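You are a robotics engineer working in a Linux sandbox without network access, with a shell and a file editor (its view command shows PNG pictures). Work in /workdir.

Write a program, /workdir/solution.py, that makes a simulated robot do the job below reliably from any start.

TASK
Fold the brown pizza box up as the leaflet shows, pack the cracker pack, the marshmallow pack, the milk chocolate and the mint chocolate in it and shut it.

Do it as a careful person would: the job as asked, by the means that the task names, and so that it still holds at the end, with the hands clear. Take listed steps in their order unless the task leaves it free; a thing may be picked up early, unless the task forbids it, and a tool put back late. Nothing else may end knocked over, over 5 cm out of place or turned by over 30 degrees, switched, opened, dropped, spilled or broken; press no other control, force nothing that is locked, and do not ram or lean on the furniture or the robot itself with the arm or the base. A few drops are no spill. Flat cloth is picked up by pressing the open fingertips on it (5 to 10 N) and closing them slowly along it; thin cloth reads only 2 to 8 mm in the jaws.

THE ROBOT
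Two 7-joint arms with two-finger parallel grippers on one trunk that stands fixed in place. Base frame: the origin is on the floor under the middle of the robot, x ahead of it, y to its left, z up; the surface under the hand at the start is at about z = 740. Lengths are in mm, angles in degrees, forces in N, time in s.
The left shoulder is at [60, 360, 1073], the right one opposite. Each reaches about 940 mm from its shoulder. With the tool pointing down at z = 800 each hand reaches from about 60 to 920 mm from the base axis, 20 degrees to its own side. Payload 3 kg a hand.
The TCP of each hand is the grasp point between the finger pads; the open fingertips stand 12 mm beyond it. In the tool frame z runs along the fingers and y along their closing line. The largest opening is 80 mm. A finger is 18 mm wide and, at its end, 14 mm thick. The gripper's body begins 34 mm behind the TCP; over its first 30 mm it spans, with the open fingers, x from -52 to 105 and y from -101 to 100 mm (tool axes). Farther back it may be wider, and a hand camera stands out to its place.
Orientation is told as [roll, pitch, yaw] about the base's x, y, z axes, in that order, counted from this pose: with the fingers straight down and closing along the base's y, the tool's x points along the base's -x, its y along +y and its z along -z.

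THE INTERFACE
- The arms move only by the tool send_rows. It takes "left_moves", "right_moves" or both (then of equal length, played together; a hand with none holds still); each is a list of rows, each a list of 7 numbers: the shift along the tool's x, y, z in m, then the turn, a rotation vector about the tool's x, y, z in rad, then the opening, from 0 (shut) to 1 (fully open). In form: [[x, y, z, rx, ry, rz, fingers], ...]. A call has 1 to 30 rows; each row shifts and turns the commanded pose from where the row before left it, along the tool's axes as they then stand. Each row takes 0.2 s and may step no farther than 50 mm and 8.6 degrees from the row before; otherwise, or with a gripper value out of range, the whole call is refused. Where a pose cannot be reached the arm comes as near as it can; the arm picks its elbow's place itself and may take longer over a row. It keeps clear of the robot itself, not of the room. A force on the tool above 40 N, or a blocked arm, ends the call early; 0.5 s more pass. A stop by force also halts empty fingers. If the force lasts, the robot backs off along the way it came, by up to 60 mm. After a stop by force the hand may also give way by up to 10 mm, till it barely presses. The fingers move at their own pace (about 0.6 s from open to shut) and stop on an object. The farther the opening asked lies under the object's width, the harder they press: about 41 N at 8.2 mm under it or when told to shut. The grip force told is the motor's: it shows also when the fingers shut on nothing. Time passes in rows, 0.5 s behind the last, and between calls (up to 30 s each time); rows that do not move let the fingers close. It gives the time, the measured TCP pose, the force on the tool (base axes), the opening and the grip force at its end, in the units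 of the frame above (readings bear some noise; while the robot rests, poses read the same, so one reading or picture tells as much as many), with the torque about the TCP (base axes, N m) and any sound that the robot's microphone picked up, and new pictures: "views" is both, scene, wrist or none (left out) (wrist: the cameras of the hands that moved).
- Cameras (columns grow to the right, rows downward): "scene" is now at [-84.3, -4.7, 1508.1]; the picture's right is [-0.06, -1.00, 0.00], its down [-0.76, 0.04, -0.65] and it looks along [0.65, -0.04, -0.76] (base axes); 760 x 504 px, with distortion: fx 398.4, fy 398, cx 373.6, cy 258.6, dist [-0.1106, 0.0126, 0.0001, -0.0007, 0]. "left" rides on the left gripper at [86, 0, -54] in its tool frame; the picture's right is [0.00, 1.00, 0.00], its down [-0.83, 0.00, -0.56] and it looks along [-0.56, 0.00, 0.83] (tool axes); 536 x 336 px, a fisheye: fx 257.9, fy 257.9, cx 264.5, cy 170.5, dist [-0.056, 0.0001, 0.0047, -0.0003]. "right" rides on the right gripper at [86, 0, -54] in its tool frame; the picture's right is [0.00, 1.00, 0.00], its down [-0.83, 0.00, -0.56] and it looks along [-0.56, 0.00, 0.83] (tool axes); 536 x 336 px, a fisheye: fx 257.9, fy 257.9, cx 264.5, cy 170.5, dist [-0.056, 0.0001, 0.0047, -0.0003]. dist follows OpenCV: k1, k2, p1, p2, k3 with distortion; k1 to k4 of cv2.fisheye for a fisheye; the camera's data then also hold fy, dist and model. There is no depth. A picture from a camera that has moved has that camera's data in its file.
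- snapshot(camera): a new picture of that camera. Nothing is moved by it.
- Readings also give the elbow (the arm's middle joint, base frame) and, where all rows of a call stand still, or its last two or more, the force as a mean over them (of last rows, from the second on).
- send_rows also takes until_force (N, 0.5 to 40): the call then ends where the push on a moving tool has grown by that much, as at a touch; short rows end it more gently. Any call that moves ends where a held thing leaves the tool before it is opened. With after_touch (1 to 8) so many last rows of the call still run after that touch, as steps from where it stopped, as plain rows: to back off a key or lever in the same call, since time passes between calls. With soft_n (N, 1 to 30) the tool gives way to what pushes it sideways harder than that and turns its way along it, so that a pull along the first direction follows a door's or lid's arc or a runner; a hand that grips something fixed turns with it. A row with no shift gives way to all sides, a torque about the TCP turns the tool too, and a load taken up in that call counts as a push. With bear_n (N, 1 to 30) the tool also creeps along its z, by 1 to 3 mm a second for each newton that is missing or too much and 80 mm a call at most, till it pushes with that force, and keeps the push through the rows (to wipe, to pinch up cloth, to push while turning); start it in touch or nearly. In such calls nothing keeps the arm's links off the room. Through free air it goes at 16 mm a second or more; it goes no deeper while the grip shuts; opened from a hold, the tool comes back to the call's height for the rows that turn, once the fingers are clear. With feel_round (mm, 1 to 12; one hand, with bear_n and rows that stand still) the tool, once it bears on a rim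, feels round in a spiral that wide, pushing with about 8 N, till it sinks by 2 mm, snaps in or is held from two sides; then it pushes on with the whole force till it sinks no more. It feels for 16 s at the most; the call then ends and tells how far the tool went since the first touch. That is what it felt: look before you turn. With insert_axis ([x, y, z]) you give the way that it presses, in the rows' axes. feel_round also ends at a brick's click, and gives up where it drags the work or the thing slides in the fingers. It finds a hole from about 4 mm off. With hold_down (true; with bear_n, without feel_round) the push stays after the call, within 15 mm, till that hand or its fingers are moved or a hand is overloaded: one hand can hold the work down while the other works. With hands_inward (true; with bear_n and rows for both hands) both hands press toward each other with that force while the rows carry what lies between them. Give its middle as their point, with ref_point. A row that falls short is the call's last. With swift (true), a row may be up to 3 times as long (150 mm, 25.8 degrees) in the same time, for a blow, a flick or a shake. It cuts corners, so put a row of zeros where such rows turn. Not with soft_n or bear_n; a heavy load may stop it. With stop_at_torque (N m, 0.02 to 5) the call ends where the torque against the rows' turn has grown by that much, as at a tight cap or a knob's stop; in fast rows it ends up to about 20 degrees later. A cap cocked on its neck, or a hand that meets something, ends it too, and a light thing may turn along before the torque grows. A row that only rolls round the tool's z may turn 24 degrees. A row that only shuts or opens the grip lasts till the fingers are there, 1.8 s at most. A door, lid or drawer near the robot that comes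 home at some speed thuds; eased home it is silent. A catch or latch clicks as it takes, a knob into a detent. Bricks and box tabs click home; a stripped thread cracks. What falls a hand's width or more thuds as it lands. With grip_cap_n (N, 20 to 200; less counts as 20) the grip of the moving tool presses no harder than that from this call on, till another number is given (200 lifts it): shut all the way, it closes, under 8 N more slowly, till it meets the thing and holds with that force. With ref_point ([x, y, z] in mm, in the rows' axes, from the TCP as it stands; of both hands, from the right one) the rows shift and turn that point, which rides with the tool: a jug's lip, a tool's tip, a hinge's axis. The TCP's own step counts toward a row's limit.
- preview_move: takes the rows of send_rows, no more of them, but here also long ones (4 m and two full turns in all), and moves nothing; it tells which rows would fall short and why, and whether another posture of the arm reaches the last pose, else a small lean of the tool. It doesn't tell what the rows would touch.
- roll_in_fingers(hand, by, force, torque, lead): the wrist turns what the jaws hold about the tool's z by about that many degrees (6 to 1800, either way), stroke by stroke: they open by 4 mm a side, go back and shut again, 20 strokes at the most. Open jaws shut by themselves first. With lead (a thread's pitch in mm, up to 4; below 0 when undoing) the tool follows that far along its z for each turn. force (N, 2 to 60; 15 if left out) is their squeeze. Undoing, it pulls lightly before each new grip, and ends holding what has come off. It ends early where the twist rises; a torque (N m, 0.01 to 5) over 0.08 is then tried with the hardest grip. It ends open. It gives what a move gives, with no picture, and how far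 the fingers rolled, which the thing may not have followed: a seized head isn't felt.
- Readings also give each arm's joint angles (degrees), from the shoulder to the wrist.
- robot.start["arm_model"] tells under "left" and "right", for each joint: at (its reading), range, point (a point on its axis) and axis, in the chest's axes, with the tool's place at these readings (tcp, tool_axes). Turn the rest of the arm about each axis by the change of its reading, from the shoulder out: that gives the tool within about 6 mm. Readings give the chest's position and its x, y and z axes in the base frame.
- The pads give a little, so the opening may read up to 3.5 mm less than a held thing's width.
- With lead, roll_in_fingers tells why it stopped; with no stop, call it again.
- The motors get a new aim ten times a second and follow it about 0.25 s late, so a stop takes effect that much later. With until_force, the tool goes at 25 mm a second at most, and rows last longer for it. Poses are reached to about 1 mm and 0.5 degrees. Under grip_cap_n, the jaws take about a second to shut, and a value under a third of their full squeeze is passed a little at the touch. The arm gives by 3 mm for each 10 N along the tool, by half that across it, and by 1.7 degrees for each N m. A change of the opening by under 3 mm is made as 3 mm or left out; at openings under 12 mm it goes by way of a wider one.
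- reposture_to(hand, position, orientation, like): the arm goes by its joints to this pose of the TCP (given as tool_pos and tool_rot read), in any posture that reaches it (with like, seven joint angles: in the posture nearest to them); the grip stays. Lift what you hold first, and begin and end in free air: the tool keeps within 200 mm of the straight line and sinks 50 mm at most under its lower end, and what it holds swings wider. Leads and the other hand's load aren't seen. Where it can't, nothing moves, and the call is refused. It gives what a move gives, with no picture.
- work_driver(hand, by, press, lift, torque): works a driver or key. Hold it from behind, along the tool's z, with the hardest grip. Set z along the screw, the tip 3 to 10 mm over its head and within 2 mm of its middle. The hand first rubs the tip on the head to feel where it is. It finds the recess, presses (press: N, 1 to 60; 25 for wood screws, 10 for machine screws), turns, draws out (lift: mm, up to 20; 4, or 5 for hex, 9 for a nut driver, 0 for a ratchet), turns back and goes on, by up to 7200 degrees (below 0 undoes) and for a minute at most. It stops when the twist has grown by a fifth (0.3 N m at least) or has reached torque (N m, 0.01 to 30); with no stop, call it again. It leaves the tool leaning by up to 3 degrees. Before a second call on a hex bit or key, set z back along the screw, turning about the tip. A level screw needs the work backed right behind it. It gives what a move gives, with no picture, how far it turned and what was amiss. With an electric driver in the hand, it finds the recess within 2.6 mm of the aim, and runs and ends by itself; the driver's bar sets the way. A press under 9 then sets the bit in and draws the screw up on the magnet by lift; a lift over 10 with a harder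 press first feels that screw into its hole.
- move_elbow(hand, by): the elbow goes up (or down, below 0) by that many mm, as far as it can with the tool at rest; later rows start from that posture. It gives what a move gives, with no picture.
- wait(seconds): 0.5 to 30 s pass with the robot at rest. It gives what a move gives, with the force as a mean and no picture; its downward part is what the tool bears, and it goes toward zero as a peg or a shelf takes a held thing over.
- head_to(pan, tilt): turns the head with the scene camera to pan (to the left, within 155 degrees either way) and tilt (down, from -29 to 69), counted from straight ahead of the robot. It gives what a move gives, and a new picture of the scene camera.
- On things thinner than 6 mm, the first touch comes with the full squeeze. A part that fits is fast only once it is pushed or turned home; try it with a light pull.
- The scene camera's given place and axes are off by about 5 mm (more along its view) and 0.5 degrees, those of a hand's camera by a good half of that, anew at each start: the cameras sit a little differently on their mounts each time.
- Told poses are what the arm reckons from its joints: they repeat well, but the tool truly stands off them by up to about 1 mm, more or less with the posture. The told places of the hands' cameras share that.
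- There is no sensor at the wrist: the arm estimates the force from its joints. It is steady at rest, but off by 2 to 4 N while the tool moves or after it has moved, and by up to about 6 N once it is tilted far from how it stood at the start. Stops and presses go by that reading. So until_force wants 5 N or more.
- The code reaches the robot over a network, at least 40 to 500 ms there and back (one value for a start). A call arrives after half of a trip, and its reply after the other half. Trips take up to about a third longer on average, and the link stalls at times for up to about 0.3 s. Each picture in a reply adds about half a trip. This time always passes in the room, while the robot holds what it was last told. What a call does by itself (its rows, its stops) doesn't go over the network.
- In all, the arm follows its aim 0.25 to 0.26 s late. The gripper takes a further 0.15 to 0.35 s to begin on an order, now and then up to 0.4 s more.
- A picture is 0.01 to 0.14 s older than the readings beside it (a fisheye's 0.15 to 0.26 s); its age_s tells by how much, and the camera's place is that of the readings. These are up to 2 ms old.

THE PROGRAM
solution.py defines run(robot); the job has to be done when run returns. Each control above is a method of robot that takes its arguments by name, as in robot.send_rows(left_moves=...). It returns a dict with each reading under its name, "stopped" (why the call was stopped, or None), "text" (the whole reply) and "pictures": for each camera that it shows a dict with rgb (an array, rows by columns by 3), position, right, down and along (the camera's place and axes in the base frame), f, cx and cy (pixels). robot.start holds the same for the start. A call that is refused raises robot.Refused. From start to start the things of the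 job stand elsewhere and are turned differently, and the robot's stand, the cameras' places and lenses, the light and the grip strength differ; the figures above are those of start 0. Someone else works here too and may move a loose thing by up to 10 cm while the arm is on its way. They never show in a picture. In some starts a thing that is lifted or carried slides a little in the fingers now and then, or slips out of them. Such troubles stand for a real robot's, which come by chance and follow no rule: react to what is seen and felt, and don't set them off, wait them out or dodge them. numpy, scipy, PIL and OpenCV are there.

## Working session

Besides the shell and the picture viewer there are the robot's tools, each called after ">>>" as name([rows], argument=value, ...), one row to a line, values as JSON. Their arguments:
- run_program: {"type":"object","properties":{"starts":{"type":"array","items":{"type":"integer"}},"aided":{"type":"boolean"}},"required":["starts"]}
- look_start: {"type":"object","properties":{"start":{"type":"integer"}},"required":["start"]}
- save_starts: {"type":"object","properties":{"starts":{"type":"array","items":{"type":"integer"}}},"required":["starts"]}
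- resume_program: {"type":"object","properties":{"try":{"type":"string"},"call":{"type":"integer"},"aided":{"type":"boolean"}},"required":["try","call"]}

Start 0 reads:
time_s: 0.0
left_tool_pos: [587.3, 282.9, 1059.3]
left_tool_rot: [0.0, 0.0, 0.0]
left_contact_force: [0.0, 0.0, 0.0]
left_moment: [0.0, 0.0, 0.0]
left_opening: 79.9
left_grip_force: 0.1
left_joint angles: [5.8, -1.8, 2.5, 122.5, 0.1, 59.2, 8.3]
left_elbow: [132.1, 348.9, 1391.1]
right_tool_pos: [631.0, -268.9, 1065.5]
right_tool_rot: [0.0, 0.0, 0.0]
right_contact_force: [0.0, 0.0, 0.0]
right_moment: [0.0, 0.0, 0.0]
right_opening: 79.9
right_grip_force: 0.0
right_joint angles: [6.1, 5.5, 3.1, 112.4, -0.3, 62.0, 9.3]
right_elbow: [171.2, -344.1, 1380.1]
chest position: [-0.0, -0.1, 1072.9]
chest axes: [[1.0, -0.0002, 0.0], [0.0002, 1.0, 0.0], [0.0, 0.0, 1.0]]
head pan, tilt: [-3.4, 49.5]
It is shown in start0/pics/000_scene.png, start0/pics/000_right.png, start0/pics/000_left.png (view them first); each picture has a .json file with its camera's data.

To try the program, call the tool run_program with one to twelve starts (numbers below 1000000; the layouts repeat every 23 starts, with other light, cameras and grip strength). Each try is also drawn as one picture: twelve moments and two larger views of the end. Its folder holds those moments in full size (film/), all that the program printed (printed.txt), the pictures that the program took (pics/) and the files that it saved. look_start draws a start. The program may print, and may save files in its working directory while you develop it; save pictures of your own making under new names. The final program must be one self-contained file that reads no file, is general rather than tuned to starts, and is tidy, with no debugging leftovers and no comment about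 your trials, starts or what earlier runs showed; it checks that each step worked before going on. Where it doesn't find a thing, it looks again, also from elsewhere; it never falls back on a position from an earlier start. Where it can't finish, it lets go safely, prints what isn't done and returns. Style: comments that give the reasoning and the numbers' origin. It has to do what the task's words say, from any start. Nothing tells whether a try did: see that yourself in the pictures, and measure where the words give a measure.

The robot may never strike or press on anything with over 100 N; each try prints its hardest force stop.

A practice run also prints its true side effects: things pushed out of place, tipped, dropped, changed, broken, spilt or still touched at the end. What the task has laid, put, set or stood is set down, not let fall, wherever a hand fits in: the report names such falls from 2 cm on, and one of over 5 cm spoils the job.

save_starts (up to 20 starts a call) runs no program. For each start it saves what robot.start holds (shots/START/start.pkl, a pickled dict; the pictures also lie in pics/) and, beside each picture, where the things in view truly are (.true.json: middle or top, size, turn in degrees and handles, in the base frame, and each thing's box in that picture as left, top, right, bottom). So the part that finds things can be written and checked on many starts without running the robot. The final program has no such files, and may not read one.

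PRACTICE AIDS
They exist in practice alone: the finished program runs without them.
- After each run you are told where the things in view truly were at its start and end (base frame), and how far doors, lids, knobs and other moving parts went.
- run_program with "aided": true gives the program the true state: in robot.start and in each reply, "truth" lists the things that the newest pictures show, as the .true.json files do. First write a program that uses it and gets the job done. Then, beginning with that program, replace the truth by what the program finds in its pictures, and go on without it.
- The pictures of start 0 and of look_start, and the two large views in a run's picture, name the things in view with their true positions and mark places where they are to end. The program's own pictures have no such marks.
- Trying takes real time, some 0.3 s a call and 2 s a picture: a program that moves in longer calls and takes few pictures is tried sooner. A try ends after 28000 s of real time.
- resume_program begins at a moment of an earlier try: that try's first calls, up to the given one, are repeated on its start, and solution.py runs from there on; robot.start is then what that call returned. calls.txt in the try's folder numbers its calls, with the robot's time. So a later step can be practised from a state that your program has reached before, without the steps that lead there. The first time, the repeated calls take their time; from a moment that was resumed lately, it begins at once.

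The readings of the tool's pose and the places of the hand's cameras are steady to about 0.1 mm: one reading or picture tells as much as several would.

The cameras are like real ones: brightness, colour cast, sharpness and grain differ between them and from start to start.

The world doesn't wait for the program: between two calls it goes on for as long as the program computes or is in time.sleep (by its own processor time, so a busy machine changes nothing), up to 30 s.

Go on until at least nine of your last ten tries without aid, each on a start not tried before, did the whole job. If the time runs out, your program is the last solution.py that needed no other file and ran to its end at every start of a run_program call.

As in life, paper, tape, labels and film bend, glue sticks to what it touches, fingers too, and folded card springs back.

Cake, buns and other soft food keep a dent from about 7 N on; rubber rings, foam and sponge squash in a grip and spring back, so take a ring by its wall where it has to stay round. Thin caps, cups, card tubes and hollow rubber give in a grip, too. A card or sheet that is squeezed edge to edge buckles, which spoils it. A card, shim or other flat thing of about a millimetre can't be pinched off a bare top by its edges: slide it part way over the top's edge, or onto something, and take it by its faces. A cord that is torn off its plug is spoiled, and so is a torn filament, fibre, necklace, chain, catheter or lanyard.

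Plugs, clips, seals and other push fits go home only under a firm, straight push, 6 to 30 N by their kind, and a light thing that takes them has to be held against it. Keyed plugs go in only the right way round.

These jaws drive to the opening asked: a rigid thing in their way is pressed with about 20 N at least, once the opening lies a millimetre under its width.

```bash
cd /workdir && ls -laR . | head -50 && cat start0/pics/*.json
```

```text
.:
total 16
drwxr-xr-x  4 agent agent 4096 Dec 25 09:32 .
drwxr-xr-x 22 root  root  4096 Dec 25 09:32 ..
drwxr-xr-x  2 agent agent 4096 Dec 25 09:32 pics
drwxr-xr-x  3 agent agent 4096 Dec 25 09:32 start0

./pics:
total 8
drwxr-xr-x 2 agent agent 4096 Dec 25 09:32 .
drwxr-xr-x 4 agent agent 4096 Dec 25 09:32 ..

./start0:
total 12
drwxr-xr-x 3 agent agent 4096 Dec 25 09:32 .
drwxr-xr-x 4 agent agent 4096 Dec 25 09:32 ..
drwxr-xr-x 2 agent agent 4096 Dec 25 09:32 pics

./start0/pics:
total 1060
drwxr-xr-x 2 agent agent   4096 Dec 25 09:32 .
drwxr-xr-x 3 agent agent   4096 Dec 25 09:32 ..
-rw-r--r-- 1 agent agent    269 Jan  1  1970 000_left.json
-rw-r--r-- 1 agent agent 304388 Jan  1  1970 000_left.png
-rw-r--r-- 1 agent agent    270 Jan  1  1970 000_right.json
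-rw-r--r-- 1 agent agent 257813 Jan  1  1970 000_right.png
-rw-r--r-- 1 agent agent    274 Jan  1  1970 000_scene.json
-rw-r--r-- 1 agent agent 498426 Jan  1  1970 000_scene.png
{"position": [501.4, 282.6, 1114.1], "right": [0.0005, 1.0, 0.0011], "down": [0.8262, -0.0011, 0.5633], "along": [0.5633, 0.0006, -0.8262], "f": 257.9, "cx": 264.5, "cy": 170.5, "fy": 257.9, "dist": [-0.056, 0.0001, 0.0047, -0.0003], "model": "fisheye", "age_s": 0.174}{"position": [544.4, -269.7, 1120.2], "right": [0.0012, 1.0, 0.0011], "down": [0.8266, -0.0015, 0.5628], "along": [0.5628, 0.0002, -0.8266], "f": 257.9, "cx": 264.5, "cy": 170.5, "fy": 257.9, "dist": [-0.056, 0.0001, 0.0047, -0.0003], "model": "fisheye", "age_s": 0.225}{"position": [-84.3, -4.7, 1508.1], "right": [-0.0592, -0.9982, 0.0], "down": [-0.7591, 0.045, -0.6495], "along": [0.6483, -0.0384, -0.7604], "f": 398.4, "cx": 373.6, "cy": 258.6, "fy": 398.0, "dist": [-0.1106, 0.0126, 0.0001, -0.0007, 0], "model": "radial", "age_s": 0.019}
```

View /workdir/start0/pics/000_scene.png

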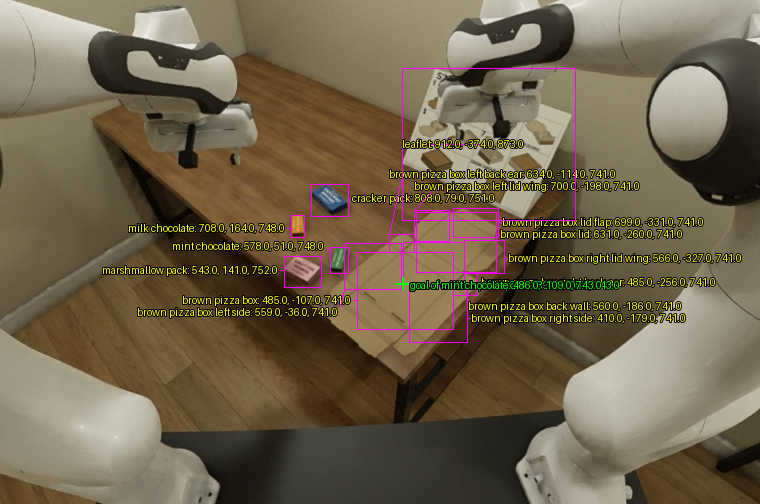

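View /workdir/start0/pics/000_right.png

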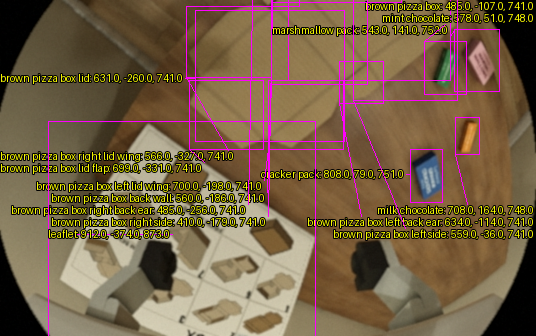

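View /workdir/start0/pics/000_left.png

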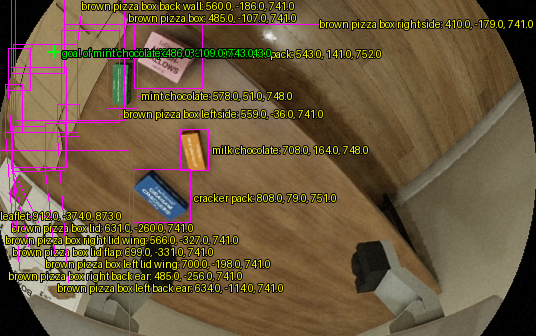

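>>> save_starts(starts=[0,1,2,3,4,5,6,7,8,9,10,11,12,13,14,15,16,17,18,19])

```text
shots/0: start.pkl, pics/000_scene.true.json, pics/000_right.true.json, pics/000_left.true.json
shots/1: start.pkl, pics/000_scene.true.json, pics/000_right.true.json, pics/000_left.true.json
shots/2: start.pkl, pics/000_scene.true.json, pics/000_right.true.json, pics/000_left.true.json
shots/3: start.pkl, pics/000_scene.true.json, pics/000_right.true.json, pics/000_left.true.json
shots/4: start.pkl, pics/000_scene.true.json, pics/000_right.true.json, pics/000_left.true.json
shots/5: start.pkl, pics/000_scene.true.json, pics/000_right.true.json, pics/000_left.true.json
shots/6: start.pkl, pics/000_scene.true.json, pics/000_right.true.json, pics/000_left.true.json
shots/7: start.pkl, pics/000_scene.true.json, pics/000_right.true.json, pics/000_left.true.json
shots/8: start.pkl, pics/000_scene.true.json, pics/000_right.true.json, pics/000_left.true.json
shots/9: start.pkl, pics/000_scene.true.json, pics/000_right.true.json, pics/000_left.true.json
shots/10: start.pkl, pics/000_scene.true.json, pics/000_right.true.json, pics/000_left.true.json
shots/11: start.pkl, pics/000_scene.true.json, pics/000_right.true.json, pics/000_left.true.json
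shots/12: start.pkl, pics/000_scene.true.json, pics/000_right.true.json, pics/000_left.true.json
shots/13: start.pkl, pics/000_scene.true.json, pics/000_right.true.json, pics/000_left.true.json
shots/14: start.pkl, pics/000_scene.true.json, pics/000_right.true.json, pics/000_left.true.json
shots/15: start.pkl, pics/000_scene.true.json, pics/000_right.true.json, pics/000_left.true.json
shots/16: start.pkl, pics/000_scene.true.json, pics/000_right.true.json, pics/000_left.true.json
shots/17: start.pkl, pics/000_scene.true.json, pics/000_right.true.json, pics/000_left.true.json
shots/18: start.pkl, pics/000_scene.true.json, pics/000_right.true.json, pics/000_left.true.json
shots/19: start.pkl, pics/000_scene.true.json, pics/000_right.true.json, pics/000_left.true.json
```

>>> save_starts(starts=[20,21,22])

```text
shots/20: start.pkl, pics/000_scene.true.json, pics/000_right.true.json, pics/000_left.true.json
shots/21: start.pkl, pics/000_scene.true.json, pics/000_right.true.json, pics/000_left.true.json
shots/22: start.pkl, pics/000_scene.true.json, pics/000_right.true.json, pics/000_left.true.json
```

```bash
cd /workdir && ls shots/0 shots/0/pics && cat shots/0/pics/000_scene.true.json | python3 -m json.tool | head -400; python3 -c "
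import pickle
d=pickle.load(open('shots/0/start.pkl','rb'))
for k,v in d.items():
    if k!='pictures': print(k, repr(v)[:3000])
for k,v in d['pictures'].items():
    print(k,{a:(b if a!='rgb' else b.shape) for a,b in v.items()})
"; nproc; free -g; python3 -c "import cv2,scipy,numpy;print(cv2.__version__,scipy.__version__,numpy.__version__)"; pip list 2>/dev/null
```

```text
shots/0:
pics
start.pkl

shots/0/pics:
000_left.json
000_left.png
000_left.true.json
000_right.json
000_right.png
000_right.true.json
000_scene.json
000_scene.png
000_scene.true.json
{
    "time_s": 0.0,
    "things": [
        {
            "name": "brown pizza box",
            "centre": [
                485.0,
                -107.0,
                741.0
            ],
            "size": [
                158.0,
                168.0,
                3.0
            ],
            "yaw": -136.0,
            "tilt": 0,
            "foot_top_z": [
                740.0,
                743.0
            ],
            "box": [
                357,
                252,
                453,
                329
            ]
        },
        {
            "name": "cracker pack",
            "centre": [
                808.0,
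                79.0,
                751.0
            ],
            "size": [
                105.0,
                55.0,
                22.0
            ],
            "yaw": 35.0,
            "tilt": 0,
            "foot_top_z": [
                740.0,
                762.0
            ],
            "box": [
                311,
                184,
                348,
                216
            ]
        },
        {
            "name": "brown pizza box inside",
            "top": [
                486.0,
                -109.0,
                743.0
            ],
            "size": [
                131.0,
                131.0
            ],
            "yaw": -136.0
        },
        {
            "name": "marshmallow pack",
            "centre": [
                543.0,
                141.0,
                752.0
            ],
            "size": [
                75.0,
                52.0,
                24.0
            ],
            "yaw": 55.0,
            "tilt": 0,
            "foot_top_z": [
                740.0,
                764.0
            ],
            "box": [
                284,
                256,
                321,
                287
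            ]
        },
        {
            "name": "milk chocolate",
            "centre": [
                708.0,
                164.0,
                748.0
            ],
            "size": [
                70.0,
                30.0,
                16.0
            ],
            "yaw": 4.0,
            "tilt": 0,
            "foot_top_z": [
                740.0,
                756.0
            ],
            "box": [
                291,
                215,
                304,
                237
            ]
        },
        {
            "name": "mint chocolate",
            "centre": [
                578.0,
                51.0,
                748.0
            ],
            "size": [
                70.0,
                30.0,
                16.0
            ],
            "yaw": -13.0,
            "tilt": 0,
            "foot_top_z": [
                740.0,
                756.0
            ],
            "box": [
                330,
                247,
                348,
                273
            ]
        },
        {
            "name": "brown pizza box lid",
            "centre": [
                631.0,
                -260.0,
                741.0
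            ],
            "moves": "turns",
            "axis": [
                -0.72,
                -0.69,
                0.0
            ],
            "pivot": [
                576.0,
                -203.0,
                741.0
            ],
            "now": 0.0,
            "shut_open": [
                90.0,
                0.0
            ],
            "box": [
                416,
                212,
                496,
                272
            ]
        },
        {
            "name": "brown pizza box right lid wing",
            "centre": [
                566.0,
                -327.0,
                741.0
            ],
            "handles": [
                [
                    564.0,
                    -344.0,
                    741.0
                ]
            ],
            "moves": "turns",
            "axis": [
                -0.69,
                0.72,
                0.0
            ],
            "pivot": [
                577.0,
                -312.0,
                741.0
            ],
            "now": 0.0,
            "shut_open": [
                90.0,
                0.0
            ],
            "box": [
                464,
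                240,
                504,
                273
            ]
        },
        {
            "name": "brown pizza box lid flap",
            "centre": [
                699.0,
                -331.0,
                741.0
            ],
            "handles": [
                [
                    707.0,
                    -340.0,
                    741.0
                ]
            ],
            "moves": "turns",
            "axis": [
                -0.72,
                -0.69,
                0.0
            ],
            "pivot": [
                685.0,
                -317.0,
                741.0
            ],
            "now": 0.0,
            "shut_open": [
                90.0,
                0.0
            ],
            "box": [
                453,
                208,
                498,
                237
            ]
        },
        {
            "name": "brown pizza box left lid wing",
            "centre": [
                700.0,
                -198.0,
                741.0
            ],
            "handles": [
                [
                    717.0,
                    -197.0,
                    741.0
                ]
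            ],
            "moves": "turns",
            "axis": [
                0.69,
                -0.72,
                0.0
            ],
            "pivot": [
                685.0,
                -209.0,
                741.0
            ],
            "now": 0.0,
            "shut_open": [
                90.0,
                0.0
            ],
            "box": [
                414,
                210,
                449,
                241
            ]
        },
        {
            "name": "brown pizza box back wall",
            "centre": [
                560.0,
                -186.0,
                741.0
            ],
            "moves": "turns",
            "axis": [
                -0.72,
                -0.69,
                0.0
            ],
            "pivot": [
                543.0,
                -168.0,
                741.0
            ],
            "now": -0.0,
            "shut_open": [
                90.0,
                0.0
            ],
            "box": [
                403,
                242,
                464,
                284
            ]
        },
        {
            "name": "brown pizza box right back ear",
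            "centre": [
                485.0,
                -256.0,
                741.0
            ],
            "handles": [
                [
                    502.0,
                    -268.0,
                    741.0
                ]
            ],
            "moves": "turns",
            "axis": [
                -0.72,
                -0.69,
                0.0
            ],
            "pivot": [
                466.0,
                -237.0,
                741.0
            ],
            "now": 0.0,
            "shut_open": [
                90.0,
                0.0
            ],
            "box": [
                453,
                272,
                477,
                295
            ]
        },
        {
            "name": "brown pizza box left back ear",
            "centre": [
                634.0,
                -114.0,
                741.0
            ],
            "handles": [
                [
                    641.0,
                    -136.0,
                    741.0
                ]
            ],
            "moves": "turns",
            "axis": [
                -0.72,
                -0.69,
                0.0
            ],
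            "pivot": [
                615.0,
                -94.0,
                741.0
            ],
            "now": 0.0,
            "shut_open": [
                90.0,
                0.0
            ],
            "box": [
                389,
                234,
                414,
                252
            ]
        },
        {
            "name": "leaflet",
            "centre": [
                912.0,
                -374.0,
                873.0
            ],
            "size": [
                420.0,
                193.0,
                265.0
            ],
            "yaw": -132.0,
            "tilt": 0,
stopped None
text 'time_s: 0.0\nleft_tool_pos: [587.3, 282.9, 1059.3]\nleft_tool_rot: [0.0, 0.0, 0.0]\nleft_contact_force: [0.0, 0.0, 0.0]\nleft_moment: [0.0, 0.0, 0.0]\nleft_opening: 79.9\nleft_grip_force: 0.1\nleft_joint angles: [5.8, -1.8, 2.5, 122.5, 0.1, 59.2, 8.3]\nleft_elbow: [132.1, 348.9, 1391.1]\nright_tool_pos: [631.0, -268.9, 1065.5]\nright_tool_rot: [0.0, 0.0, 0.0]\nright_contact_force: [0.0, 0.0, 0.0]\nright_moment: [0.0, 0.0, 0.0]\nright_opening: 79.9\nright_grip_force: 0.0\nright_joint angles: [6.1, 5.5, 3.1, 112.4, -0.3, 62.0, 9.3]\nright_elbow: [171.2, -344.1, 1380.1]\nchest position: [-0.0, -0.1, 1072.9]\nchest axes: [[1.0, -0.0002, 0.0], [0.0002, 1.0, 0.0], [0.0, 0.0, 1.0]]\nhead pan, tilt: [-3.4, 49.5]'
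time_s 0.0
left_tool_pos [587.3, 282.9, 1059.3]
left_tool_rot [0.0, 0.0, 0.0]
left_contact_force [0.0, 0.0, 0.0]
left_moment [0.0, 0.0, 0.0]
left_opening 79.9
left_grip_force 0.1
left_joint angles [5.8, -1.8, 2.5, 122.5, 0.1, 59.2, 8.3]
left_elbow [132.1, 348.9, 1391.1]
right_tool_pos [631.0, -268.9, 1065.5]
right_tool_rot [0.0, 0.0, 0.0]
right_contact_force [0.0, 0.0, 0.0]
right_moment [0.0, 0.0, 0.0]
right_opening 79.9
right_grip_force 0.0
right_joint angles [6.1, 5.5, 3.1, 112.4, -0.3, 62.0, 9.3]
right_elbow [171.2, -344.1, 1380.1]
chest position [-0.0, -0.1, 1072.9]
chest axes [[1.0, -0.0002, 0.0], [0.0002, 1.0, 0.0], [0.0, 0.0, 1.0]]
head pan, tilt [-3.4, 49.5]
arm_model {'left': {'at': [5.8, -1.81, 2.48, 122.53, 0.06, 59.24, 8.28], 'range': [[-164.0, 164.0], [-99.0, 99.0], [-164.0, 164.0], [6.0, 174.0], [-164.0, 164.0], [-33.0, 179.0], [-209.0, 119.0]], 'point': [[60.0, 360.0, 0.0], [60.0, 360.0, 0.0], [50.1, 361.0, 315.8], [131.7, 349.1, 318.4], [500.1, 295.7, 193.2], [500.1, 295.7, 193.2], [587.2, 283.1, 86.3]], 'axis': [[0.0, 0.0, -1.0], [0.1011, 0.9949, 0.0], [0.0315, -0.0032, -0.9995], [0.1441, 0.9896, 0.0014], [-0.8508, 0.1232, 0.5108], [0.1435, 0.9896, 0.0004], [-0.0007, -0.0003, 1.0]], 'slides': [False, False, False, False, False, False, False], 'tcp': [587.3, 283.1, -13.7], 'tool_axes': [[-1.0, -0.0005, -0.0007], [-0.0005, 1.0, 0.0003], [0.0007, 0.0003, -1.0]]}, 'right': {'at': [6.11, 5.53, 3.07, 112.43, -0.33, 62.04, 9.35], 'range': [[-164.0, 164.0], [-99.0, 99.0], [-164.0, 164.0], [6.0, 174.0], [-164.0, 164.0], [-33.0, 179.0], [-209.0, 119.0]], 'point': [[60.0, -360.0, 0.0], [60.0, -360.0, 0.0], [90.3, -356.8, 314.5], [171.4, -343.6, 306.6], [544.3, -282.9, 199.4], [544.3, -282.9, 199.4], [631.1, -268.7, 92.4]], 'axis': [[0.0, 0.0, 1.0], [-0.1064, 0.9943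, 0.0], [0.0959, 0.0103, 0.9953], [-0.1593, 0.9872, 0.0052], [0.8716, 0.1431, -0.4688], [-0.1619, 0.9868, 0.0001], [0.0, 0.0001, -1.0]], 'slides': [False, False, False, False, False, False, False], 'tcp': [631.2, -268.6, -7.6], 'tool_axes': [[-1.0, 0.0005, 0.0], [0.0005, 1.0, 0.0001], [0.0, 0.0001, -1.0]]}}
scene {'position': array([ -84.3,   -4.7, 1508.1]), 'right': array([-0.0592, -0.9982,  0.    ]), 'down': array([-0.7591,  0.045 , -0.6495]), 'along': array([ 0.6483, -0.0384, -0.7604]), 'f': 398.4, 'cx': 373.6, 'cy': 258.6, 'fy': 398.0, 'dist': array([-1.106e-01,  1.260e-02,  1.000e-04, -7.000e-04,  0.000e+00]), 'model': 'radial', 'age_s': 0.019, 'rgb': (504, 760, 3)}
right {'position': array([ 544.4, -269.7, 1120.2]), 'right': array([0.0012, 1.    , 0.0011]), 'down': array([ 0.8266, -0.0015,  0.5628]), 'along': array([ 5.628e-01,  2.000e-04, -8.266e-01]), 'f': 257.9, 'cx': 264.5, 'cy': 170.5, 'fy': 257.9, 'dist': array([-0.056 ,  0.0001,  0.0047, -0.0003]), 'model': 'fisheye', 'age_s': 0.225, 'rgb': (336, 536, 3)}
left {'position': array([ 501.4,  282.6, 1114.1]), 'right': array([5.0e-04, 1.0e+00, 1.1e-03]), 'down': array([ 0.8262, -0.0011,  0.5633]), 'along': array([ 5.633e-01,  6.000e-04, -8.262e-01]), 'f': 257.9, 'cx': 264.5, 'cy': 170.5, 'fy': 257.9, 'dist': array([-0.056 ,  0.0001,  0.0047, -0.0003]), 'model': 'fisheye', 'age_s': 0.174, 'rgb': (336, 536, 3)}
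2
               total        used        free      shared  buff/cache   available
Mem:               3           0           3           0           0           3
Swap:              0           0           0
4.12.0 1.16.1 2.3.5
```

```bash
cd /workdir && python3 -c "
import json
for s in [0,1]:
  names={}
  for c in ['scene','left','right']:
    d=json.load(open(f'shots/{s}/pics/000_{c}.true.json'))
    print([k for k in d])
    for t in d['things']:
        t.pop('box',None)
        names[t['name']]=t
  for t in names.values(): print(t)
print()
for s in range(23):
    d=json.load(open(f'shots/{s}/pics/000_scene.true.json'))
    print(s,[ (t['name'][:9],[int(x) for x in t['centre']],[int(x) for x in t['size']],int(t['yaw'])) for t in d['things'] if 'size' in t and 'centre' in t])
"
python3 -c "
from PIL import Image
ims=[Image.open(f'shots/{s}/pics/000_scene.png') for s in range(23)]
for k in range(4):
    W=Image.new('RGB',(760*2,504*3))
    for i,im in enumerate(ims[k*6:k*6+6]): W.paste(im,((i%2)*760,(i//2)*504))
    W.save(f'/tmp/m{k}.png')
"
```

```text
['time_s', 'things']
['time_s', 'things']
['time_s', 'things']
{'name': 'brown pizza box', 'centre': [485.0, -107.0, 741.0], 'size': [158.0, 168.0, 3.0], 'yaw': -136.0, 'tilt': 0, 'foot_top_z': [740.0, 743.0]}
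{'name': 'cracker pack', 'centre': [808.0, 79.0, 751.0], 'size': [105.0, 55.0, 22.0], 'yaw': 35.0, 'tilt': 0, 'foot_top_z': [740.0, 762.0]}
{'name': 'brown pizza box inside', 'top': [486.0, -109.0, 743.0], 'size': [131.0, 131.0], 'yaw': -136.0}
{'name': 'marshmallow pack', 'centre': [543.0, 141.0, 752.0], 'size': [75.0, 52.0, 24.0], 'yaw': 55.0, 'tilt': 0, 'foot_top_z': [740.0, 764.0]}
{'name': 'milk chocolate', 'centre': [708.0, 164.0, 748.0], 'size': [70.0, 30.0, 16.0], 'yaw': 4.0, 'tilt': 0, 'foot_top_z': [740.0, 756.0]}
{'name': 'mint chocolate', 'centre': [578.0, 51.0, 748.0], 'size': [70.0, 30.0, 16.0], 'yaw': -13.0, 'tilt': 0, 'foot_top_z': [740.0, 756.0]}
{'name': 'brown pizza box lid', 'centre': [631.0, -260.0, 741.0], 'moves': 'turns', 'axis': [-0.72, -0.69, 0.0], 'pivot': [576.0, -203.0, 741.0], 'now': 0.0, 'shut_open': [90.0, 0.0]}
{'name': 'brown pizza box right lid wing', 'centre': [566.0, -327.0, 741.0], 'handles': [[564.0, -344.0, 741.0]], 'moves': 'turns', 'axis': [-0.69, 0.72, 0.0], 'pivot': [577.0, -312.0, 741.0], 'now': 0.0, 'shut_open': [90.0, 0.0]}
{'name': 'brown pizza box lid flap', 'centre': [699.0, -331.0, 741.0], 'handles': [[707.0, -340.0, 741.0]], 'moves': 'turns', 'axis': [-0.72, -0.69, 0.0], 'pivot': [685.0, -317.0, 741.0], 'now': 0.0, 'shut_open': [90.0, 0.0]}
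{'name': 'brown pizza box left lid wing', 'centre': [700.0, -198.0, 741.0], 'handles': [[717.0, -197.0, 741.0]], 'moves': 'turns', 'axis': [0.69, -0.72, 0.0], 'pivot': [685.0, -209.0, 741.0], 'now': 0.0, 'shut_open': [90.0, 0.0]}
{'name': 'brown pizza box back wall', 'centre': [560.0, -186.0, 741.0], 'moves': 'turns', 'axis': [-0.72, -0.69, 0.0], 'pivot': [543.0, -168.0, 741.0], 'now': -0.0, 'shut_open': [90.0, 0.0]}
{'name': 'brown pizza box right back ear', 'centre': [485.0, -256.0, 741.0], 'handles': [[502.0, -268.0, 741.0]], 'moves': 'turns', 'axis': [-0.72, -0.69, 0.0], 'pivot': [466.0, -237.0, 741.0], 'now': 0.0, 'shut_open': [90.0, 0.0]}
{'name': 'brown pizza box left back ear', 'centre': [634.0, -114.0, 741.0], 'handles': [[641.0, -136.0, 741.0]], 'moves': 'turns', 'axis': [-0.72, -0.69, 0.0], 'pivot': [615.0, -94.0, 741.0], 'now': 0.0, 'shut_open': [90.0, 0.0]}
{'name': 'leaflet', 'centre': [912.0, -374.0, 873.0], 'size': [420.0, 193.0, 265.0], 'yaw': -132.0, 'tilt': 0, 'foot_top_z': [740.0, 1005.0]}
{'name': 'brown pizza box right side', 'centre': [410.0, -179.0, 741.0], 'moves': 'turns', 'axis': [-0.69, 0.72, 0.0], 'pivot': [428.0, -162.0, 741.0], 'now': 0.0, 'shut_open': [90.0, 0.0]}
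{'name': 'brown pizza box left side', 'centre': [559.0, -36.0, 741.0], 'moves': 'turns', 'axis': [0.69, -0.72, 0.0], 'pivot': [542.0, -53.0, 741.0], 'now': 0.0, 'shut_open': [90.0, 0.0]}
['time_s', 'things']
['time_s', 'things']
['time_s', 'things']
{'name': 'brown pizza box', 'centre': [545.0, -161.0, 741.0], 'size': [158.0, 168.0, 3.0], 'yaw': -136.0, 'tilt': 0, 'foot_top_z': [740.0, 743.0]}
{'name': 'cracker pack', 'centre': [886.0, -49.0, 751.0], 'size': [105.0, 55.0, 22.0], 'yaw': 129.0, 'tilt': 0, 'foot_top_z': [740.0, 762.0]}
{'name': 'brown pizza box inside', 'top': [546.0, -162.0, 743.0], 'size': [131.0, 131.0], 'yaw': -136.0}
{'name': 'marshmallow pack', 'centre': [721.0, -16.0, 752.0], 'size': [75.0, 52.0, 24.0], 'yaw': -139.0, 'tilt': 0, 'foot_top_z': [740.0, 764.0]}
{'name': 'milk chocolate', 'centre': [793.0, -81.0, 748.0], 'size': [70.0, 30.0, 16.0], 'yaw': -165.0, 'tilt': 0, 'foot_top_z': [740.0, 756.0]}
{'name': 'mint chocolate', 'centre': [739.0, 145.0, 748.0], 'size': [70.0, 30.0, 16.0], 'yaw': 33.0, 'tilt': 0, 'foot_top_z': [740.0, 756.0]}
{'name': 'brown pizza box right back ear', 'centre': [546.0, -310.0, 741.0], 'handles': [[564.0, -322.0, 741.0]], 'moves': 'turns', 'axis': [-0.72, -0.7, 0.0], 'pivot': [527.0, -291.0, 741.0], 'now': 0.0, 'shut_open': [90.0, 0.0]}
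{'name': 'brown pizza box right lid wing', 'centre': [628.0, -379.0, 741.0], 'handles': [[626.0, -397.0, 741.0]], 'moves': 'turns', 'axis': [-0.7, 0.72, 0.0], 'pivot': [639.0, -364.0, 741.0], 'now': 0.0, 'shut_open': [90.0, 0.0]}
{'name': 'brown pizza box back wall', 'centre': [620.0, -239.0, 741.0], 'moves': 'turns', 'axis': [-0.72, -0.7, 0.0], 'pivot': [603.0, -221.0, 741.0], 'now': -0.0, 'shut_open': [90.0, 0.0]}
{'name': 'brown pizza box lid', 'centre': [692.0, -312.0, 741.0], 'moves': 'turns', 'axis': [-0.72, -0.7, 0.0], 'pivot': [637.0, -256.0, 741.0], 'now': 0.0, 'shut_open': [90.0, 0.0]}
{'name': 'brown pizza box right side', 'centre': [471.0, -233.0, 741.0], 'moves': 'turns', 'axis': [-0.7, 0.72, 0.0], 'pivot': [488.0, -216.0, 741.0], 'now': 0.0, 'shut_open': [90.0, 0.0]}
{'name': 'brown pizza box lid flap', 'centre': [761.0, -383.0, 741.0], 'handles': [[770.0, -391.0, 741.0]], 'moves': 'turns', 'axis': [-0.72, -0.7, 0.0], 'pivot': [747.0, -369.0, 741.0], 'now': 0.0, 'shut_open': [90.0, 0.0]}
{'name': 'brown pizza box left back ear', 'centre': [693.0, -166.0, 741.0], 'handles': [[701.0, -188.0, 741.0]], 'moves': 'turns', 'axis': [-0.72, -0.7, 0.0], 'pivot': [675.0, -146.0, 741.0], 'now': 0.0, 'shut_open': [90.0, 0.0]}
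{'name': 'brown pizza box left lid wing', 'centre': [761.0, -249.0, 741.0], 'handles': [[778.0, -248.0, 741.0]], 'moves': 'turns', 'axis': [0.7, -0.72, 0.0], 'pivot': [746.0, -260.0, 741.0], 'now': 0.0, 'shut_open': [90.0, 0.0]}
{'name': 'brown pizza box left side', 'centre': [618.0, -89.0, 741.0], 'moves': 'turns', 'axis': [0.7, -0.72, 0.0], 'pivot': [601.0, -106.0, 741.0], 'now': 0.0, 'shut_open': [90.0, 0.0]}
{'name': 'brown pizza box right front ear', 'centre': [394.0, -154.0, 741.0], 'handles': [[381.0, -135.0, 741.0]], 'moves': 'turns', 'axis': [0.72, 0.7, 0.0], 'pivot': [414.0, -176.0, 741.0], 'now': -0.0, 'shut_open': [90.0, 0.0]}

0 [('brown piz', [485, -107, 741], [158, 168, 3], -136), ('cracker p', [808, 79, 751], [105, 55, 22], 35), ('marshmall', [543, 141, 752], [75, 52, 24], 55), ('milk choc', [708, 164, 748], [70, 30, 16], 4), ('mint choc', [578, 51, 748], [70, 30, 16], -13), ('leaflet', [912, -374, 873], [420, 193, 265], -132)]
1 [('brown piz', [545, -161, 741], [158, 168, 3], -136), ('cracker p', [886, -49, 751], [105, 55, 22], 129), ('marshmall', [721, -16, 752], [75, 52, 24], -139), ('milk choc', [793, -81, 748], [70, 30, 16], -165), ('mint choc', [739, 145, 748], [70, 30, 16], 33)]
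2 [('brown piz', [535, -146, 741], [158, 168, 3], -136), ('cracker p', [783, -79, 751], [105, 55, 22], -4), ('marshmall', [698, 6, 752], [75, 52, 24], 29), ('milk choc', [615, 118, 748], [70, 30, 16], -40), ('mint choc', [672, 251, 748], [70, 30, 16], -32)]
3 [('brown piz', [552, -157, 741], [158, 168, 3], -140), ('cracker p', [835, -68, 751], [105, 55, 22], 160), ('marshmall', [775, 40, 752], [75, 52, 24], -31), ('milk choc', [759, 160, 748], [70, 30, 16], 83), ('mint choc', [669, 110, 748], [70, 30, 16], -146)]
4 [('brown piz', [614, -22, 741], [158, 168, 3], -149), ('cracker p', [879, 95, 751], [105, 55, 22], 36), ('marshmall', [831, 203, 752], [75, 52, 24], -106), ('milk choc', [864, -88, 748], [70, 30, 16], 52), ('mint choc', [667, 194, 748], [70, 30, 16], -8)]
5 [('brown piz', [541, -104, 741], [158, 168, 3], -148), ('cracker p', [870, -77, 751], [105, 55, 22], 175), ('marshmall', [750, 28, 752], [75, 52, 24], 122), ('milk choc', [648, 97, 748], [70, 30, 16], 11), ('mint choc', [717, 220, 748], [70, 30, 16], -72)]
6 [('brown piz', [432, -208, 741], [158, 168, 3], -96), ('cracker p', [654, 169, 751], [105, 55, 22], -7), ('marshmall', [488, 40, 752], [75, 52, 24], 106), ('milk choc', [623, 72, 748], [70, 30, 16], 53), ('mint choc', [622, -9, 748], [70, 30, 16], -4)]
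7 [('brown piz', [477, -105, 741], [158, 168, 3], -115), ('cracker p', [626, 87, 751], [105, 55, 22], 32), ('marshmall', [813, -53, 752], [75, 52, 24], -144), ('milk choc', [682, 214, 748], [70, 30, 16], 166), ('mint choc', [564, 139, 748], [70, 30, 16], -133)]
8 [('brown piz', [574, -74, 741], [158, 168, 3], -132), ('cracker p', [624, 204, 751], [105, 55, 22], -176), ('marshmall', [767, 38, 752], [75, 52, 24], 145), ('milk choc', [710, 141, 748], [70, 30, 16], -150), ('mint choc', [826, 150, 748], [70, 30, 16], 108)]
9 [('brown piz', [547, -148, 741], [158, 168, 3], -144), ('cracker p', [915, -170, 751], [105, 55, 22], -159), ('marshmall', [836, -78, 752], [75, 52, 24], -6), ('milk choc', [663, -15, 748], [70, 30, 16], -29), ('mint choc', [708, 114, 748], [70, 30, 16], -8)]
10 [('brown piz', [507, -164, 741], [158, 168, 3], -113), ('cracker p', [822, 71, 751], [105, 55, 22], 51), ('marshmall', [701, 135, 752], [75, 52, 24], -178), ('milk choc', [547, 24, 748], [70, 30, 16], -66), ('mint choc', [528, 121, 748], [70, 30, 16], -133)]
11 [('brown piz', [598, -233, 741], [158, 168, 3], -173), ('cracker p', [876, -17, 751], [105, 55, 22], -52), ('marshmall', [692, 80, 752], [75, 52, 24], 121), ('milk choc', [865, -150, 748], [70, 30, 16], -175), ('mint choc', [776, -96, 748], [70, 30, 16], 95)]
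12 [('brown piz', [554, -113, 741], [158, 168, 3], -139), ('cracker p', [813, -21, 751], [105, 55, 22], -138), ('marshmall', [694, 20, 752], [75, 52, 24], -173), ('milk choc', [639, 167, 748], [70, 30, 16], -98), ('mint choc', [547, 111, 748], [70, 30, 16], -155)]
13 [('brown piz', [542, -115, 741], [158, 168, 3], -142), ('cracker p', [821, -51, 751], [105, 55, 22], -45), ('marshmall', [721, 11, 752], [75, 52, 24], -46), ('milk choc', [679, 158, 748], [70, 30, 16], -72), ('mint choc', [565, 131, 748], [70, 30, 16], -14), ('leaflet', [909, -381, 873], [420, 193, 265], -135)]
14 [('brown piz', [569, -70, 741], [158, 168, 3], -130), ('cracker p', [890, -42, 751], [105, 55, 22], -56), ('marshmall', [777, 57, 752], [75, 52, 24], 53), ('milk choc', [828, 152, 748], [70, 30, 16], 162), ('mint choc', [763, 221, 748], [70, 30, 16], -29)]
15 [('brown piz', [518, -94, 741], [158, 168, 3], -110), ('cracker p', [852, 61, 751], [105, 55, 22], 169), ('marshmall', [705, 227, 752], [75, 52, 24], -7), ('milk choc', [610, 123, 748], [70, 30, 16], -18), ('mint choc', [694, 71, 748], [70, 30, 16], 69)]
16 [('brown piz', [544, -37, 741], [158, 168, 3], -138), ('cracker p', [735, 48, 751], [105, 55, 22], -152), ('marshmall', [882, 154, 752], [75, 52, 24], 81), ('milk choc', [528, 164, 748], [70, 30, 16], 49), ('mint choc', [675, 189, 748], [70, 30, 16], 170)]
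17 [('brown piz', [447, -141, 741], [158, 168, 3], -92), ('cracker p', [753, 64, 751], [105, 55, 22], 23), ('marshmall', [484, 157, 752], [75, 52, 24], -56), ('milk choc', [607, 43, 748], [70, 30, 16], -151), ('mint choc', [442, 52, 748], [70, 30, 16], -12)]
18 [('brown piz', [520, -98, 741], [158, 168, 3], -119), ('cracker p', [846, -132, 751], [105, 55, 22], 85), ('marshmall', [788, 68, 752], [75, 52, 24], 109), ('milk choc', [681, 112, 748], [70, 30, 16], -134), ('mint choc', [764, 191, 748], [70, 30, 16], 143)]
19 [('brown piz', [576, -84, 741], [158, 168, 3], -153), ('cracker p', [849, -59, 751], [105, 55, 22], 86), ('marshmall', [901, 101, 752], [75, 52, 24], 98), ('milk choc', [773, 40, 748], [70, 30, 16], -148), ('mint choc', [738, 121, 748], [70, 30, 16], -94)]
20 [('brown piz', [515, -88, 741], [158, 168, 3], -141), ('cracker p', [881, 86, 751], [105, 55, 22], 104), ('marshmall', [684, 112, 752], [75, 52, 24], -2), ('milk choc', [775, -106, 748], [70, 30, 16], 131), ('mint choc', [630, 191, 748], [70, 30, 16], -158)]
21 [('brown piz', [571, -134, 741], [158, 168, 3], -151), ('cracker p', [923, -175, 751], [105, 55, 22], 149), ('marshmall', [798, 60, 752], [75, 52, 24], 1), ('milk choc', [748, -65, 748], [70, 30, 16], -34), ('mint choc', [663, 90, 748], [70, 30, 16], -174)]
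22 [('brown piz', [506, -189, 741], [158, 168, 3], -77), ('cracker p', [815, 28, 751], [105, 55, 22], -123), ('marshmall', [588, 152, 752], [75, 52, 24], 50), ('milk choc', [459, 90, 748], [70, 30, 16], 104), ('mint choc', [579, 8, 748], [70, 30, 16], -9)]
```

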